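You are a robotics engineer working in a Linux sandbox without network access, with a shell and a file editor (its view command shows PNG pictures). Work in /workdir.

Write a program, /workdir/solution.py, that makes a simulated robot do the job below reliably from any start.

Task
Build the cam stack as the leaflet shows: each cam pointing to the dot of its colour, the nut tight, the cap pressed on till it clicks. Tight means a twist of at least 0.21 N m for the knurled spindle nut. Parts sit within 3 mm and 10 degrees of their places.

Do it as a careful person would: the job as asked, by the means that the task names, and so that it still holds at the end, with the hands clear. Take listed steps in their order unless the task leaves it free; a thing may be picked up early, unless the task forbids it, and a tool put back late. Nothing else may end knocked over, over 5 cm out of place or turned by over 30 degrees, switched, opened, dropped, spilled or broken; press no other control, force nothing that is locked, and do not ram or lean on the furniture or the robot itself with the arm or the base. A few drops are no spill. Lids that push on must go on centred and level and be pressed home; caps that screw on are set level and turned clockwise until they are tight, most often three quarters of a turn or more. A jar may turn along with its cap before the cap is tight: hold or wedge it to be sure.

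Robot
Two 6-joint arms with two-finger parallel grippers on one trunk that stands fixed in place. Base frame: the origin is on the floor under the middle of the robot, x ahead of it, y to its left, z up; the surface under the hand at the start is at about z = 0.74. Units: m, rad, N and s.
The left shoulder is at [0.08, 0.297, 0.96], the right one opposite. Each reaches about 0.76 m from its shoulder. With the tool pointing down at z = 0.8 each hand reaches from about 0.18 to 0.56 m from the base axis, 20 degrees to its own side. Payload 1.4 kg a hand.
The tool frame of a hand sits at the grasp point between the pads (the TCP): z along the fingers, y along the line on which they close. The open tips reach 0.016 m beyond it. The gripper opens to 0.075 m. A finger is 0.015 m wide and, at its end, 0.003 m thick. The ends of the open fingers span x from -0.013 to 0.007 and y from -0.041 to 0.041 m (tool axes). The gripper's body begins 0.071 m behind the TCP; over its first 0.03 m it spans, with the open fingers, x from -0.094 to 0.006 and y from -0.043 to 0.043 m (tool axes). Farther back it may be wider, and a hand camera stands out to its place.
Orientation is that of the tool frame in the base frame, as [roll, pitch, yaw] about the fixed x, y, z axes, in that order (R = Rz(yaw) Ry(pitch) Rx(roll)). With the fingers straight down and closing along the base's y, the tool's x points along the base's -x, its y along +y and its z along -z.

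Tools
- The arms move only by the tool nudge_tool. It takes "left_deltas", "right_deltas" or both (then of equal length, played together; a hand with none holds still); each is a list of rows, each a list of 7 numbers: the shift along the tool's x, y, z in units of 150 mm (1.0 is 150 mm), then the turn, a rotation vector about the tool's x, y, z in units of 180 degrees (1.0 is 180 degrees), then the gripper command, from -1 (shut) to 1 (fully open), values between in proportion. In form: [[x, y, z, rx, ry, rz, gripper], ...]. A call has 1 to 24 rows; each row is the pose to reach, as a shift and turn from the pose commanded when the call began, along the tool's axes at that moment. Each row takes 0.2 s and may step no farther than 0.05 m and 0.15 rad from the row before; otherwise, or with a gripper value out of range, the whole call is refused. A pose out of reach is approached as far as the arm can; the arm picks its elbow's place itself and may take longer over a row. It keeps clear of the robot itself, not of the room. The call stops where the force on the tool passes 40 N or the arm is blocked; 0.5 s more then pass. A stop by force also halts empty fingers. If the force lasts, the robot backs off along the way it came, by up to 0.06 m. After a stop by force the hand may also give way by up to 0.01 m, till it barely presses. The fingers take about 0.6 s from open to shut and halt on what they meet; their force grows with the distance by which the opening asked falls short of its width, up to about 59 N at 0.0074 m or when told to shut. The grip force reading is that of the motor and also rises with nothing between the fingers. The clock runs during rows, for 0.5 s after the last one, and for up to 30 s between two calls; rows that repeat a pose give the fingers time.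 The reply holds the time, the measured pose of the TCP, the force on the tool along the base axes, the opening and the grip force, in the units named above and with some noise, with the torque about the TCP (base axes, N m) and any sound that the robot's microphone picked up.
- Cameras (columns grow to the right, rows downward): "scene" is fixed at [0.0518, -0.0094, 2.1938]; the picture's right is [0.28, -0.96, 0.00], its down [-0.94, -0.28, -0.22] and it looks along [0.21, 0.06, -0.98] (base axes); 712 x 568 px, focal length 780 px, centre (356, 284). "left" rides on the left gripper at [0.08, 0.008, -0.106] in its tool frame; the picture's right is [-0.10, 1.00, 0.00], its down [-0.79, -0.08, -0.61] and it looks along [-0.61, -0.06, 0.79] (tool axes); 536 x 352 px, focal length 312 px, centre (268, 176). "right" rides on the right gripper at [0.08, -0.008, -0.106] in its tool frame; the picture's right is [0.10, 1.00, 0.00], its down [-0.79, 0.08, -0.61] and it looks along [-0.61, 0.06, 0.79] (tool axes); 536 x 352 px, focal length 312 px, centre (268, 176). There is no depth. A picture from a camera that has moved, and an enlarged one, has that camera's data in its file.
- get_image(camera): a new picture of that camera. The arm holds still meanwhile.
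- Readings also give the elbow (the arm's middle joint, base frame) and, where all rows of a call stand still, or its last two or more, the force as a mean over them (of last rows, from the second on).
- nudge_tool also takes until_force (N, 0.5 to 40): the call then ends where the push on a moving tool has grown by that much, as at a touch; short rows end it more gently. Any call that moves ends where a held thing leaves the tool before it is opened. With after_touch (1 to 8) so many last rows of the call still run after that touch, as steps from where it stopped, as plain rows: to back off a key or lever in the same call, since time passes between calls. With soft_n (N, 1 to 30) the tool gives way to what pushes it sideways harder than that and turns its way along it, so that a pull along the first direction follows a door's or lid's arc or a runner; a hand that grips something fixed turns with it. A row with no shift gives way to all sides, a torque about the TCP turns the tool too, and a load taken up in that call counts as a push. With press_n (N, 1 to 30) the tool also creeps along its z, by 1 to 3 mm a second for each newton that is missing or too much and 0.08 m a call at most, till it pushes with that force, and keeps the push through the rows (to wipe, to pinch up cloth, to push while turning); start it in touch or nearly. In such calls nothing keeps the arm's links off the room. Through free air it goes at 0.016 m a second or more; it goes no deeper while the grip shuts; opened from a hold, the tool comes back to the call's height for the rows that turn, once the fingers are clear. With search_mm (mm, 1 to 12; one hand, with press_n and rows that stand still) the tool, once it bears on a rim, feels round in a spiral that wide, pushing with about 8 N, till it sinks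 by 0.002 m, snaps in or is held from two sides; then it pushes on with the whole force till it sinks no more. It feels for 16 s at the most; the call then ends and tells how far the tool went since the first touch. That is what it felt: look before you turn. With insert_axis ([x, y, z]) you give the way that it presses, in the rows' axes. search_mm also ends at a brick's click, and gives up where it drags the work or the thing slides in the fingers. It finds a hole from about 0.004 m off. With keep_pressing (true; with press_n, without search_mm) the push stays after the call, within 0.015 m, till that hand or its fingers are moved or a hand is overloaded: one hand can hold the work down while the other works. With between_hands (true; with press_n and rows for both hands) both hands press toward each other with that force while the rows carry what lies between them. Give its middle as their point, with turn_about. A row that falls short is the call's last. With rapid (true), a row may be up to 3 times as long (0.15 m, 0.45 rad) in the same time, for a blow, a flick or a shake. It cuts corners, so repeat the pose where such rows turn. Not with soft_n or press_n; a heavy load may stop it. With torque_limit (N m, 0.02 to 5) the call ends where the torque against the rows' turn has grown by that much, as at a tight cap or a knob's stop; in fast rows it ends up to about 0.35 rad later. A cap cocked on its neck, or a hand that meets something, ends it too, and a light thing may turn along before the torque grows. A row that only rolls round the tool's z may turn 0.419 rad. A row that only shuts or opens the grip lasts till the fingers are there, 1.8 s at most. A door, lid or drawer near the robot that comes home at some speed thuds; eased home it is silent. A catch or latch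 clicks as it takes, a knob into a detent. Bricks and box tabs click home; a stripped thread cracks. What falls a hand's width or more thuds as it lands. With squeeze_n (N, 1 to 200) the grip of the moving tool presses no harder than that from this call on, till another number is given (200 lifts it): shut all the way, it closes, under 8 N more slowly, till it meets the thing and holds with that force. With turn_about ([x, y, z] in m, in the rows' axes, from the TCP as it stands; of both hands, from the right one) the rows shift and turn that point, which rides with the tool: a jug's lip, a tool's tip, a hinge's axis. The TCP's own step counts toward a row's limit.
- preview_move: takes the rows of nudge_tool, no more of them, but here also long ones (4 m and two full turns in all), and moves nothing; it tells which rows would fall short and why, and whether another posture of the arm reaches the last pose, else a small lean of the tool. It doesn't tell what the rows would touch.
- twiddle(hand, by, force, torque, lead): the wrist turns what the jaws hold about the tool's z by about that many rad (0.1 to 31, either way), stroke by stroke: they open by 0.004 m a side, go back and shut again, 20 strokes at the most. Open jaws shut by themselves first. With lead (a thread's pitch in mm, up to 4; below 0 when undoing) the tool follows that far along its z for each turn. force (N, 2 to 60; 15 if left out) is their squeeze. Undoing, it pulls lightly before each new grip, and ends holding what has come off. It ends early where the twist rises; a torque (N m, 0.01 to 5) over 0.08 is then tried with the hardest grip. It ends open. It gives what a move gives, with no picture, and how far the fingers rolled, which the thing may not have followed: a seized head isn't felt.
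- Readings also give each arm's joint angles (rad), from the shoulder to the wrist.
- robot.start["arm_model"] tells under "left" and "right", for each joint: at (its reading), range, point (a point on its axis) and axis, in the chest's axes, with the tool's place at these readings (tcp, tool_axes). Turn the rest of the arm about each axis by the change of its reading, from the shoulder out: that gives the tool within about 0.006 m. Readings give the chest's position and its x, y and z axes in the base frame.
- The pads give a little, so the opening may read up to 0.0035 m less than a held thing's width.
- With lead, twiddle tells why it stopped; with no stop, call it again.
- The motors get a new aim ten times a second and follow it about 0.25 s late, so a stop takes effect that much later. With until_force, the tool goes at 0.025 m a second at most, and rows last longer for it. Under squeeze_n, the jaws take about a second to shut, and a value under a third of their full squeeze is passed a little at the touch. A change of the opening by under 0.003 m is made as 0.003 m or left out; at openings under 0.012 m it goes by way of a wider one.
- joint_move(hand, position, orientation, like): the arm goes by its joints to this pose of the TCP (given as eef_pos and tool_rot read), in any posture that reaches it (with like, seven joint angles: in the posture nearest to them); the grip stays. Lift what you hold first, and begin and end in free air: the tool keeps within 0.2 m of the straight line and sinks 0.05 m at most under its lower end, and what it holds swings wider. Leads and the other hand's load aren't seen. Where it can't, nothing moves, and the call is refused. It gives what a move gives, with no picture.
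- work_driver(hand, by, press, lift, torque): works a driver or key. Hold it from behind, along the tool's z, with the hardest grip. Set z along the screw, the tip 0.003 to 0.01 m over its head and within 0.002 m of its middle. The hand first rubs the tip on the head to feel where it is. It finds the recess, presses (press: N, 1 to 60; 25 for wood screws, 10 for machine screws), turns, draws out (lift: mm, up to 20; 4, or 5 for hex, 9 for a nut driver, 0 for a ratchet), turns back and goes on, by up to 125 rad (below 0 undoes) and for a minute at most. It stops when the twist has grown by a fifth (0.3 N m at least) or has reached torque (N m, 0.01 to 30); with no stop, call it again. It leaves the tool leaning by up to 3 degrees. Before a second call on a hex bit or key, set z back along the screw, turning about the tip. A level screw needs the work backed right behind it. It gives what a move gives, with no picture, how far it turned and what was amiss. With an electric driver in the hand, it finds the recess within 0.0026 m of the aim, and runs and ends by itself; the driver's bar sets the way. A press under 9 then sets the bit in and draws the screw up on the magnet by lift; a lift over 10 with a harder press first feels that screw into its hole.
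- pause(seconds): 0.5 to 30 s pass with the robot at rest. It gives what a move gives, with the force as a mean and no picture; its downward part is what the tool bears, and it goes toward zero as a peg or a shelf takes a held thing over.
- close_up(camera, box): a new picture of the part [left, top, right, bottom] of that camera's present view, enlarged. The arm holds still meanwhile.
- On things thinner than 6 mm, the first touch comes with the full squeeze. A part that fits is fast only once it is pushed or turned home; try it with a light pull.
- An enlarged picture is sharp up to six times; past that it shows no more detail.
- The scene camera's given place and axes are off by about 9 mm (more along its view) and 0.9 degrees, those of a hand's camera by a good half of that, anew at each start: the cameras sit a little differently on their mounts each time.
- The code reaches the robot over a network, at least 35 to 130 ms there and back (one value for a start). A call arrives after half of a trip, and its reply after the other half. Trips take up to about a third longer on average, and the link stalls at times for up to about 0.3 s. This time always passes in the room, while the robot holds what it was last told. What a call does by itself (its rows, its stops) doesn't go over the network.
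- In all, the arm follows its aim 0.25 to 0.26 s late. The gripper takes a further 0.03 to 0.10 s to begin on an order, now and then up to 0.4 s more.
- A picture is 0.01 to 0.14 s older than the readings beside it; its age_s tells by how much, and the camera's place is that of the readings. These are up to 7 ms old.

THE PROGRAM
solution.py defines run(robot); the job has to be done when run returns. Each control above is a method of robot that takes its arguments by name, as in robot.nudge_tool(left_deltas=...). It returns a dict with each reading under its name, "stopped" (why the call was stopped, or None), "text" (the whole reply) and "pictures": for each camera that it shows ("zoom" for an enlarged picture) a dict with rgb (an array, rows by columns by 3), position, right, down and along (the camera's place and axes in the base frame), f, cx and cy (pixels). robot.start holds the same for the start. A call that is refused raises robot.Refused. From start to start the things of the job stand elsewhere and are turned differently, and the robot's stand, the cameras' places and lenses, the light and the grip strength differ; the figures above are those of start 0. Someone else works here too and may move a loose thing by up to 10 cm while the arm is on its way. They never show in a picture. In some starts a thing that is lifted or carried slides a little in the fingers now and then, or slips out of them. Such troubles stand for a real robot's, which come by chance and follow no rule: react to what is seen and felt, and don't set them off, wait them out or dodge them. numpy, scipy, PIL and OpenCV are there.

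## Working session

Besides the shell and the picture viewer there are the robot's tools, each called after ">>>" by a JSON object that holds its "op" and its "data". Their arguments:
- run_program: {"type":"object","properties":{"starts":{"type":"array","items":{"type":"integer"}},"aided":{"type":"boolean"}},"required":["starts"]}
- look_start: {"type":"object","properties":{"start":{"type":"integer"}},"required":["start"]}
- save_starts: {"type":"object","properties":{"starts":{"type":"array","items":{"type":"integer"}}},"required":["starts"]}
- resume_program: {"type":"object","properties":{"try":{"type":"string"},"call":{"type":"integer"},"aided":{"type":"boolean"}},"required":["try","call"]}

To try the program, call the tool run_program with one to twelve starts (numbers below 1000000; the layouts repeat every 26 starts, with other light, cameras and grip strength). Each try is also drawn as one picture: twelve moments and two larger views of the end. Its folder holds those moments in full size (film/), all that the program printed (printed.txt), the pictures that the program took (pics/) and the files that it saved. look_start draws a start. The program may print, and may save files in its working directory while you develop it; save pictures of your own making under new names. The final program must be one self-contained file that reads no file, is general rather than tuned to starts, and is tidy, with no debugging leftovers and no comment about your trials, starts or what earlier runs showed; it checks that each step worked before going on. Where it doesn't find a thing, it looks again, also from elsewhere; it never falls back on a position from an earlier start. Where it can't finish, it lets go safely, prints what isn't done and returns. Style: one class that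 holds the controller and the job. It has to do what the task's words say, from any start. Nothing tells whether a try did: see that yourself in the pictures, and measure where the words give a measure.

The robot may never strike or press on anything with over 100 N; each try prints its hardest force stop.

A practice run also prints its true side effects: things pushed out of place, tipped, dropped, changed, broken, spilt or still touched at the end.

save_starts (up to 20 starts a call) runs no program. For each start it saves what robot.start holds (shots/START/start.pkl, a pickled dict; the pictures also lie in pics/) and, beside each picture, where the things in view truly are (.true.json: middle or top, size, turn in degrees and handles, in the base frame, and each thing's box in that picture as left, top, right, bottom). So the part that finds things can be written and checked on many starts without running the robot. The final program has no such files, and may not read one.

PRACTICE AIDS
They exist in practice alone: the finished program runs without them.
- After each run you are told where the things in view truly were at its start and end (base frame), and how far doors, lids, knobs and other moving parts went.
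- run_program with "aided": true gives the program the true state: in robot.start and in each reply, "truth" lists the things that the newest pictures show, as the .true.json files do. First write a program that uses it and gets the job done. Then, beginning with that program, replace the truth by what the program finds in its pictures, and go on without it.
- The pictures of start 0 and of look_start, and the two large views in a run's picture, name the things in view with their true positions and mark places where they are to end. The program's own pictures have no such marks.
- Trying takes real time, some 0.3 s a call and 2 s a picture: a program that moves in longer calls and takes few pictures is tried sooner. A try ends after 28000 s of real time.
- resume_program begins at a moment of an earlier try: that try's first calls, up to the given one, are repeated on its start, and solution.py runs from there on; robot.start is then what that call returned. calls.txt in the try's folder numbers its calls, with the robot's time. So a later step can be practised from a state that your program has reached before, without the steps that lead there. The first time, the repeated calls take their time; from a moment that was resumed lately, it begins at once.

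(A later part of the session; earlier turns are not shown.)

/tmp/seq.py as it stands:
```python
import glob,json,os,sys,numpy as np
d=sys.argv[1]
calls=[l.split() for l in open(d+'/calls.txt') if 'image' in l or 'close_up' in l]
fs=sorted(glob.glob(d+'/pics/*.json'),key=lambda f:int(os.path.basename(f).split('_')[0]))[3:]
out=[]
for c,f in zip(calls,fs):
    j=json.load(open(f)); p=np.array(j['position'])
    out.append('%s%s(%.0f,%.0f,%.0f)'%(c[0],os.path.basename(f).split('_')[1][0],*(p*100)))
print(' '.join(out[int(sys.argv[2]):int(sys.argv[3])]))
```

View /tmp/a.png

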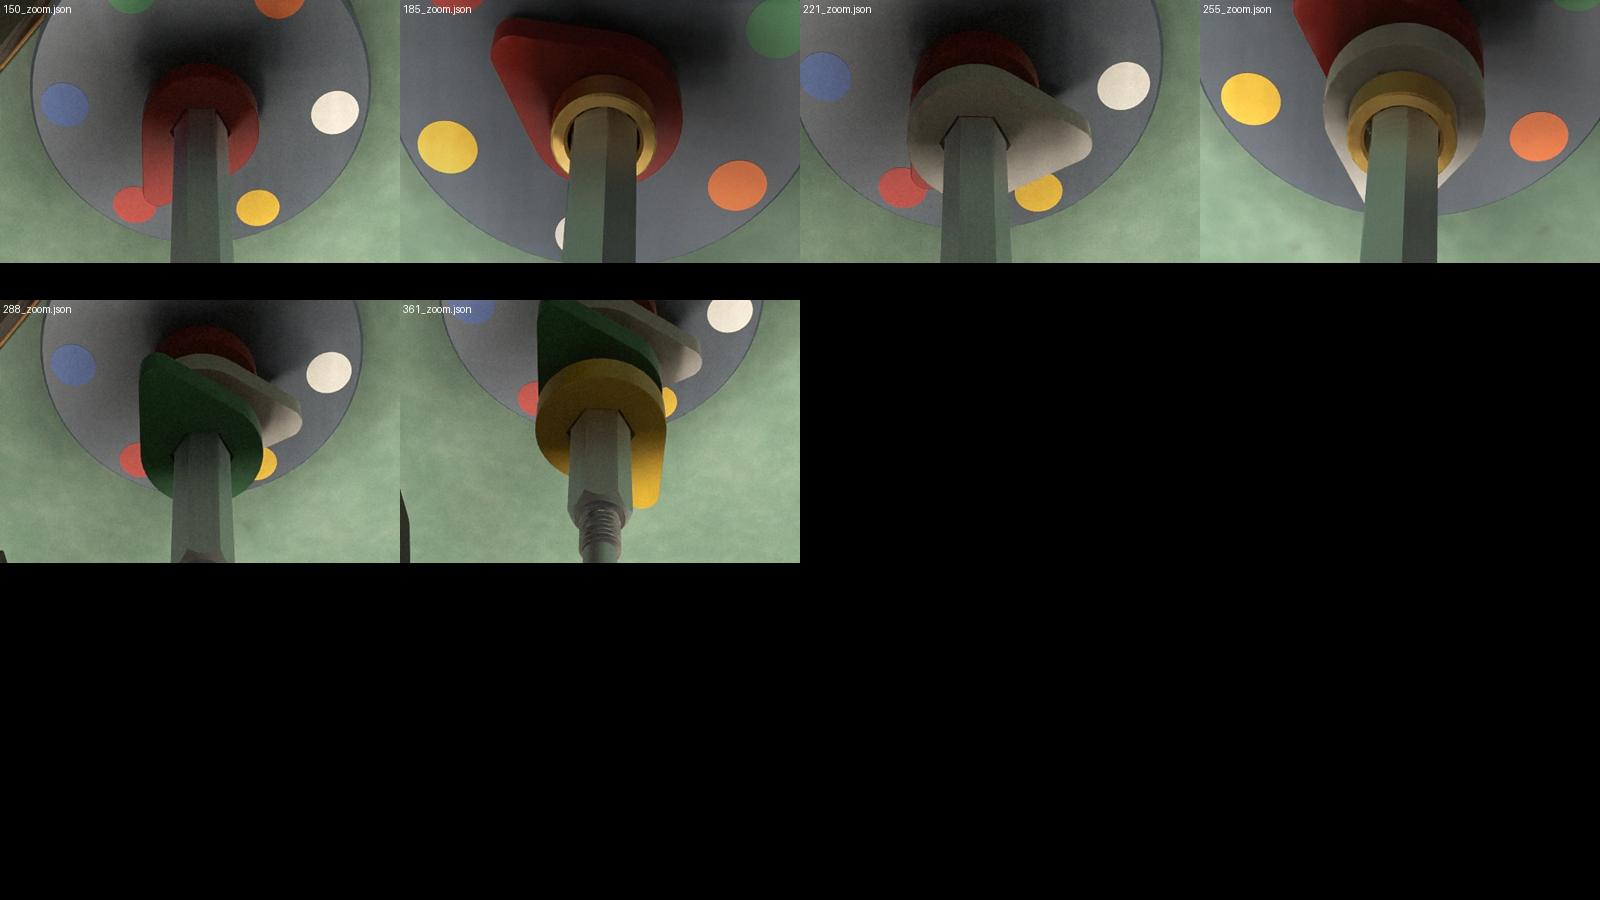

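View /tmp/b.png

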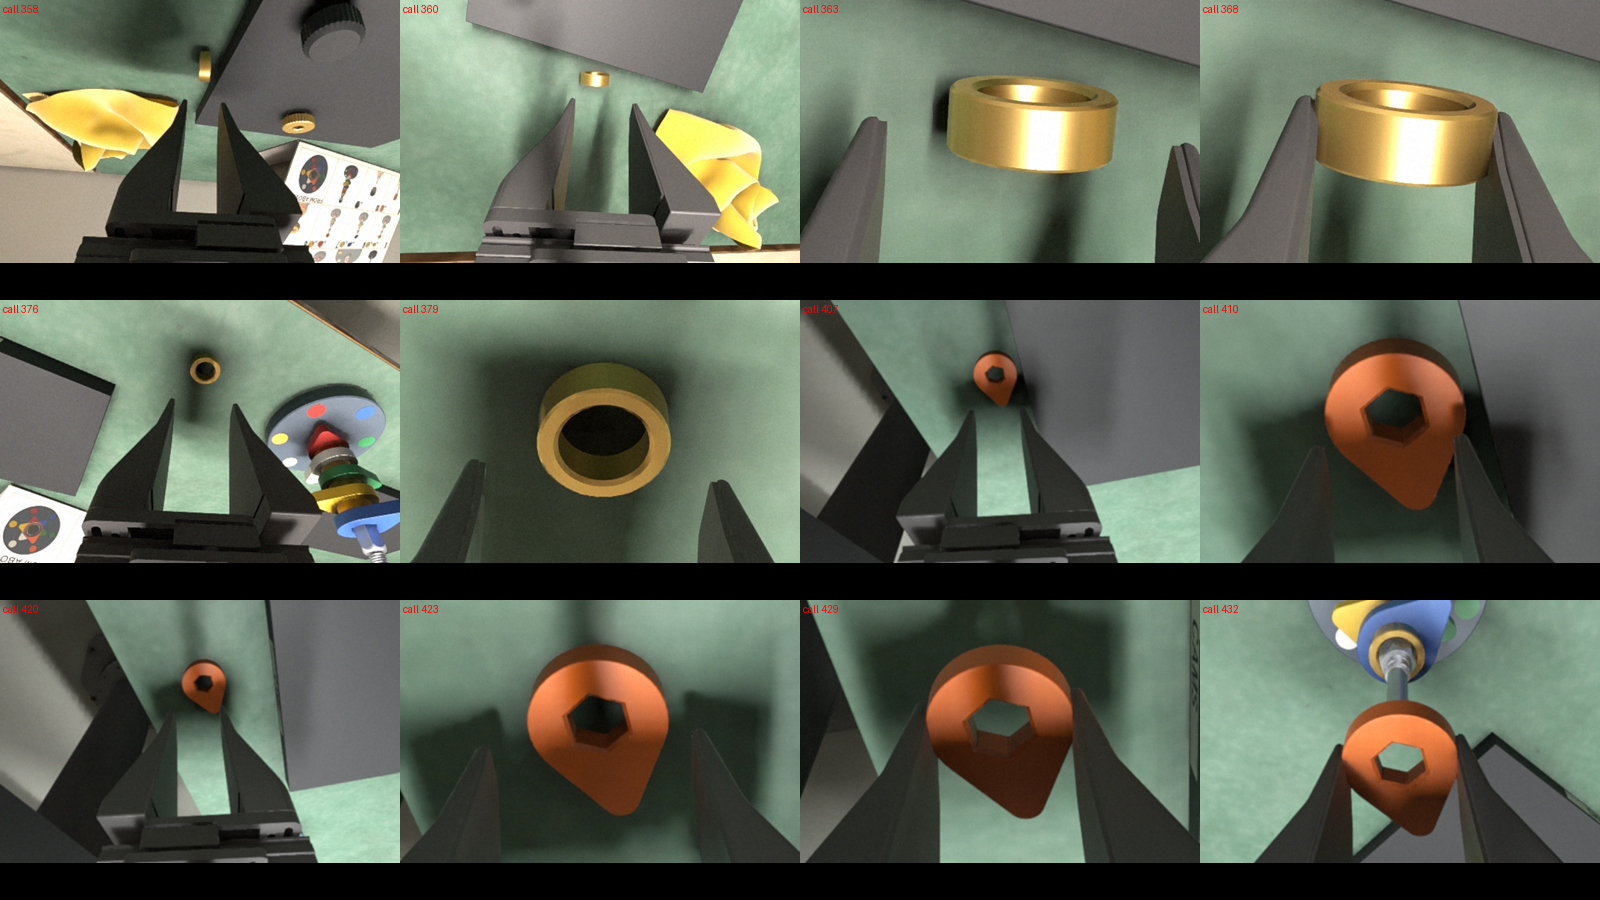

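```bash
cd /workdir/runs; python3 /tmp/seq.py 053_start270 110 220; echo; python3 - <<'E'
L=[l.split() for l in open('053_start270/calls.txt')]
def show(a,b):
    print(a,b,' '.join('%s:%s%.1f'%(L[i][0],L[i][3][0],float(L[i][1])-float(L[i-1][1])) for i in range(a,min(b,len(L)))))
show(140,168);show(208,230);show(270,298);show(336,358);show(430,448);show(556,590);show(626,660)
E
grep -n "Setback" -B22 -A12 ../solution.py; grep -n "def drive" -A36 ../solution.py
```

```text
444z(31,6,100) 445z(31,6,100) 448r(42,-37,91) 451z(43,-37,88) 459z(44,-37,91) 461z(30,-9,103) 471z(29,-11,100) 472z(29,-11,100) 475z(30,5,105) 478z(29,-3,99) 479z(29,-3,99) 501z(29,-3,99) 502z(29,-4,99) 519z(29,-4,99) 520z(29,-4,99) 537z(29,-3,99) 538z(29,-4,99) 560z(29,-3,99) 561z(29,-3,99) 585z(26,10,97) 588r(25,-36,89) 591z(27,-36,87) 599z(27,-36,90) 601z(31,-8,104) 611z(29,-11,100) 612z(29,-11,100) 614r(32,-39,93) 617z(33,-39,89) 626z(33,-39,92) 628z(31,-9,103)

140 168 141:c0.1 142:n4.2 143:n3.8 144:c0.0 145:n1.5 146:n1.6 147:n2.4 148:c0.0 149:n1.3 150:n1.2 151:n1.2 152:n1.5 153:n2.0 154:n1.2 155:n1.4 156:n2.2 157:n4.2 158:c0.0 159:c0.1 160:n3.7 161:n1.0 162:n1.2 163:n2.2 164:c0.0 165:n6.7 166:n2.8 167:g0.1 168:n4.3
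208 230 209:n4.3 210:c0.1 211:n1.4 212:n1.6 213:n2.4 214:c0.1 215:n1.2 216:n1.2 217:n1.2 218:n1.2 219:n1.2 220:n1.5 221:n1.8 222:n1.2 223:n1.4 224:n2.2 225:n2.8 226:c0.1 227:c0.1 228:n6.4 229:n3.8 230:g0.0
270 298 271:c0.2 272:n4.6 273:c0.1 274:n1.5 275:n1.8 276:n2.4 277:c0.0 278:n1.6 279:n1.2 280:n1.2 281:n1.2 282:n1.2 283:n1.2 284:n1.2 285:n1.2 286:n1.2 287:n1.6 288:n1.8 289:n1.2 290:n1.4 291:n2.1 292:n2.9 293:c0.1 294:c0.1 295:n6.8 296:n3.0 297:g0.0 298:n4.9
336 358 337:n4.5 338:n4.4 339:c0.1 340:n1.5 341:n1.4 342:n1.5 343:n2.4 344:c0.1 345:n1.3 346:n1.2 347:n1.2 348:n1.6 349:n1.8 350:n1.2 351:n1.4 352:n2.1 353:n4.9 354:c0.1 355:c0.2 356:n5.5 357:n3.0 358:g0.1
430 448 431:n3.0 432:c0.1 433:n1.4 434:n1.6 435:n2.4 436:c0.1 437:n1.4 438:n1.8 439:n1.2 440:n1.2 441:n1.4 442:n2.0 443:n4.4 444:c0.1 445:c0.1 446:n4.9 447:n3.2 448:g0.1
556 590 557:n1.8 558:n1.5 559:n4.8 560:c0.1 561:c0.2 562:n1.4 563:n1.8 564:n1.8 565:n1.8 566:n1.8 567:n1.8 568:n1.4 569:n3.4 570:n1.4 571:n1.6 572:n1.4 573:n1.4 574:n1.5 575:n1.3 576:n1.5 577:n1.4 578:n1.4 579:n1.4 580:n1.7 581:n1.2 582:n1.4 583:n2.6 584:n3.9 585:c0.0 586:n5.8 587:n2.6 588:g0.3 589:n4.0 590:n1.6
626 660 627:n4.5 628:c0.1 629:n1.5 630:n1.4 631:n1.4 632:n1.4 633:n1.2 634:n1.1 635:n1.2 636:n1.2 637:n1.2 638:n1.6 639:n1.4 640:n1.1 641:n1.2 642:n1.2 643:n1.6 644:n1.2 645:n1.4 646:n1.6 647:n1.2 648:n1.2 649:n1.2 650:n4.7
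2117-            return self.survey()
2118-        self.check_stand(self.hand)
2119-        if self.hand.held is not None:
2120-            self.measure_held(self.hand)
2121-        if self.lost is not None:
2122-            self.look_around(self.hand, self.lost)
2123-            self.lost = None
2124-
2125-    def finish(self):
2126-        """Sets down whatever is still held and takes both hands away."""
2127-        self.get_clear(self.hand)
2128-        if self.hand.held is not None:
2129-            self.stage(self.hand)
2130-        for arm in self.arms:
2131-            arm.opening = OPEN
2132-            self.park(arm)
2133-
2134-    def attempt(self, action):
2135-        """Runs the action and tells whether it went through."""
2136-        try:
2137-            action()
2138-        except Exception as trouble:
2139:            print('Setback: %s.' % trouble)
2140-            return False
2141-        return True
2142-
2143-    def run(self):
2144-        sound, setbacks, moves = self.attempt(self.survey), 0, {}
2145-        while len(self.stacked) < len(ORDER) and setbacks < SETBACKS and moves.setdefault(len(self.stacked), 0) < MOVES:
2146-            moves[len(self.stacked)] += 1
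2147-            setbacks += not sound
2148-            sound = self.attempt(self.advance if sound else self.recover)
2149-        self.attempt(self.finish)
2150-        left = ORDER[len(self.stacked):]
2151-        print('Not done: %s.' % ', '.join(left) if left else 'The cam stack is built.')
320:    def drive(self, arm, aims):
321-        """Sends joint aims to the motors, one to a row. Tells whether they all ran."""
322-        steps, last = [], arm.aim
323-        for aim in aims:
324-            step = gap(self.chain(arm, aim)[0], self.chain(arm, last)[0])
325-            count = int(max(np.linalg.norm(step[:3]) / 0.045, np.linalg.norm(step[3:]) / 0.135)) + 1
326-            steps.extend(np.linspace(last, aim, count + 1)[1:])
327-            last = aim
328-        for batch in np.array_split(steps, (len(steps) + 21) // 22):
329-            back = inverse(self.chain(arm, arm.aim)[0])
330-            shifts = [back @ self.chain(arm, aim)[0] for aim in batch]
331-            grip = 2 * arm.opening / OPEN - 1
332-            self.send(arm, [np.r_[shift[:3, 3] / 0.15, spin_of(shift[:3, :3]) / np.pi, grip].tolist() for shift in shifts])
333-            if self.reply['stopped'] or 'out of reach' in self.reply['text'] and np.abs(arm.joints - batch[-1]).max() > 0.05:
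334-                arm.aim, arm.push = arm.joints.copy(), 0
335-                return False
336-            arm.aim = batch[-1]
337-        return True
338-
339-    def follow(self, arm, path, pace=0.035, free=True):
340-        """Goes through the joint positions; each aim leads its joint by what friction holds that joint back."""
341-        path = np.vstack([arm.joints, path])
342-        poses = [self.chain(arm, joints)[0] for joints in path]
343-        steps = np.array([gap(b, a) for a, b in zip(poses, poses[1:])])
344-        effort = np.maximum(np.linalg.norm(steps[:, :3], axis=1), np.linalg.norm(steps[:, 3:], axis=1) * 0.27) / pace
345-        along = np.r_[0, np.cumsum(np.maximum(effort, np.abs(np.diff(self.stretch(path.T))) / 0.12) + 1e-9)]
346-        count = int(along[-1] + 2.5)
347-        speed = np.minimum(np.minimum(np.arange(count) + 1, count - np.arange(count)) * 0.4 - 0.1, 1)
348-        lag = arm.aim - arm.joints - self.flex(arm, arm.joints, arm.push)
349-        held, aims, way, lead = path[0].copy(), [], np.zeros(6), np.zeros(6)
350-        for mark in np.cumsum(speed) / speed.sum() * along[-1]:
351-            joints = np.array([np.interp(mark, along, column) for column in path.T])
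352-            moving = np.abs(joints - held) > np.where((joints - held) * way > 0, 0, 0.4 * LEAST_STEP)
353-            turning = moving & ((joints - held) * way <= 0)
354-            taut = free & (way == 0) & (np.abs(lag * np.sign(joints - held) / DEAD_BAND - 1.3) < 0.6)
355-            way[moving], held[moving] = np.sign(joints - held)[moving], joints[moving]
356-            lead[turning] = np.where(taut, lag, way * DEAD_BAND)[turning]
```

```bash
cd /workdir; cmp solution.py dev/final_051.py && cat > solution.py <<'E'
def run(robot):
    print(robot.start['stopped'])
    print(robot.start['text'])
E
cat solution.py
```

```text
def run(robot):
    print(robot.start['stopped'])
    print(robot.start['text'])
```

>>> {"op": "resume_program", "data": {"try": "053_start270", "call": 160}}

```text
start 270: the program ran to its end; ended at 286 s after 0 calls; force stops 0; side effects: none; picture: runs/054_start270/film.png
truly, at the start (base frame, m): spindle stand middle [0.548, -0.084, 0.826], turned -68.0 degrees; red cam middle [0.558, 0.256, 0.762], turned 70.0 degrees; brass spacer ring middle [0.508, -0.268, 0.762], turned -1.0 degrees; white cam middle [0.413, 0.112, 0.755], turned -170.0 degrees; brass spacer ring middle [0.495, -0.482, 0.752], turned -171.0 degrees; green cam middle [0.485, 0.202, 0.762], turned -149.0 degrees; brass spacer ring middle [0.493, -0.406, 0.762], turned 84.0 degrees; yellow cam middle [0.562, 0.166, 0.762], turned 19.0 degrees; brass spacer ring middle [0.581, -0.267, 0.762], turned 170.0 degrees; blue cam middle [0.561, 0.34, 0.762], turned 44.0 degrees; brass spacer ring middle [0.423, -0.336, 0.762], turned -3.0 degrees; orange cam middle [0.387, 0.276, 0.744], turned -94.0 degrees; bronze bearing sleeve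 middle [0.369, -0.347, 0.747], turned 9.0 degrees; knurled spindle nut middle [0.544, -0.372, 0.765], turned -93.0 degrees; black spindle cap middle [0.426, -0.425, 0.769], turned 59.0 degrees; black parts board middle [0.51, 0.25, 0.749], turned -90.0 degrees
truly, at the end (base frame, m): spindle stand middle [0.371, -0.005, 0.826], turned -66.0 degrees; red cam middle [0.367, -0.01, 0.768], turned -126.0 degrees; white cam middle [0.377, -0.005, 0.786], turned -5.0 degrees; brass spacer ring middle [0.495, -0.482, 0.752], turned -171.0 degrees; green cam middle [0.485, 0.202, 0.762], turned -149.0 degrees; brass spacer ring middle [0.493, -0.406, 0.762], turned 84.0 degrees; yellow cam middle [0.562, 0.166, 0.762], turned 19.0 degrees; brass spacer ring middle [0.581, -0.267, 0.762], turned 170.0 degrees; blue cam middle [0.561, 0.34, 0.762], turned 44.0 degrees; brass spacer ring middle [0.423, -0.336, 0.762], turned -3.0 degrees; orange cam middle [0.387, 0.276, 0.744], turned -94.0 degrees; bronze bearing sleeve middle [0.369, -0.347, 0.747], turned 9.0 degrees; knurled spindle nut middle [0.544, -0.372, 0.765], turned -93.0 degrees; black spindle cap middle [0.426, -0.425, 0.769], turned 59.0 degrees; black parts board middle [0.51, 0.25, 0.749], turned -90.0 degrees; black parts board middle [0.505, -0.339, 0.749], turned -93.0 degrees
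None
time: 286.0
left_eef_pos: [0.3276, 0.0499, 1.0107]
left_tool_rot: [-3.131, 0.064, 2.414]
left_wrist_force: [5.7, -5.4, 3.7]
left_moment: [-0.1, 0.01, 0.08]
left_gripper_width: 0.0749
left_grasp_force: 0.0
left_joint angles: [0.745, 0.517, 0.0, 1.04, 1.52, 1.562, 0.017]
left_elbow: [0.171, 0.1979, 1.1901]
left hand out of reach, approached as far as the arm can: row 5 (row 5: joint 4 at its end (1 is at the shoulder); short by 0.011 m and 0.017 rad)
right_eef_pos: [0.2278, -0.4415, 0.9895]
right_tool_rot: [3.087, -0.012, -3.138]
right_wrist_force: [2.2, -1.2, 0.3]
right_moment: [-0.09, 0.01, -0.04]
right_gripper_width: 0.0746
right_grasp_force: 0.1
right_joint angles: [-0.613, -0.03, 0.0, 1.82, 1.391, 1.534, -0.616]
right_elbow: [0.0701, -0.307, 1.224]
left joints allow a turn about the tool's z of: [2.094, -2.094]
chest position: [0.0001, -0.0002, 0.9601]
chest axes: [[1.0, 0.0, 0.0], [0.0, 1.0, 0.0], [0.0, 0.0, 1.0]]
```

```bash
cd /workdir; cp dev/final_051.py solution.py; cmp solution.py runs/053_start270/solution.py && echo restored; ls runs | tail -3
```

```text
restored
053_start284
053_start285
054_start270
```

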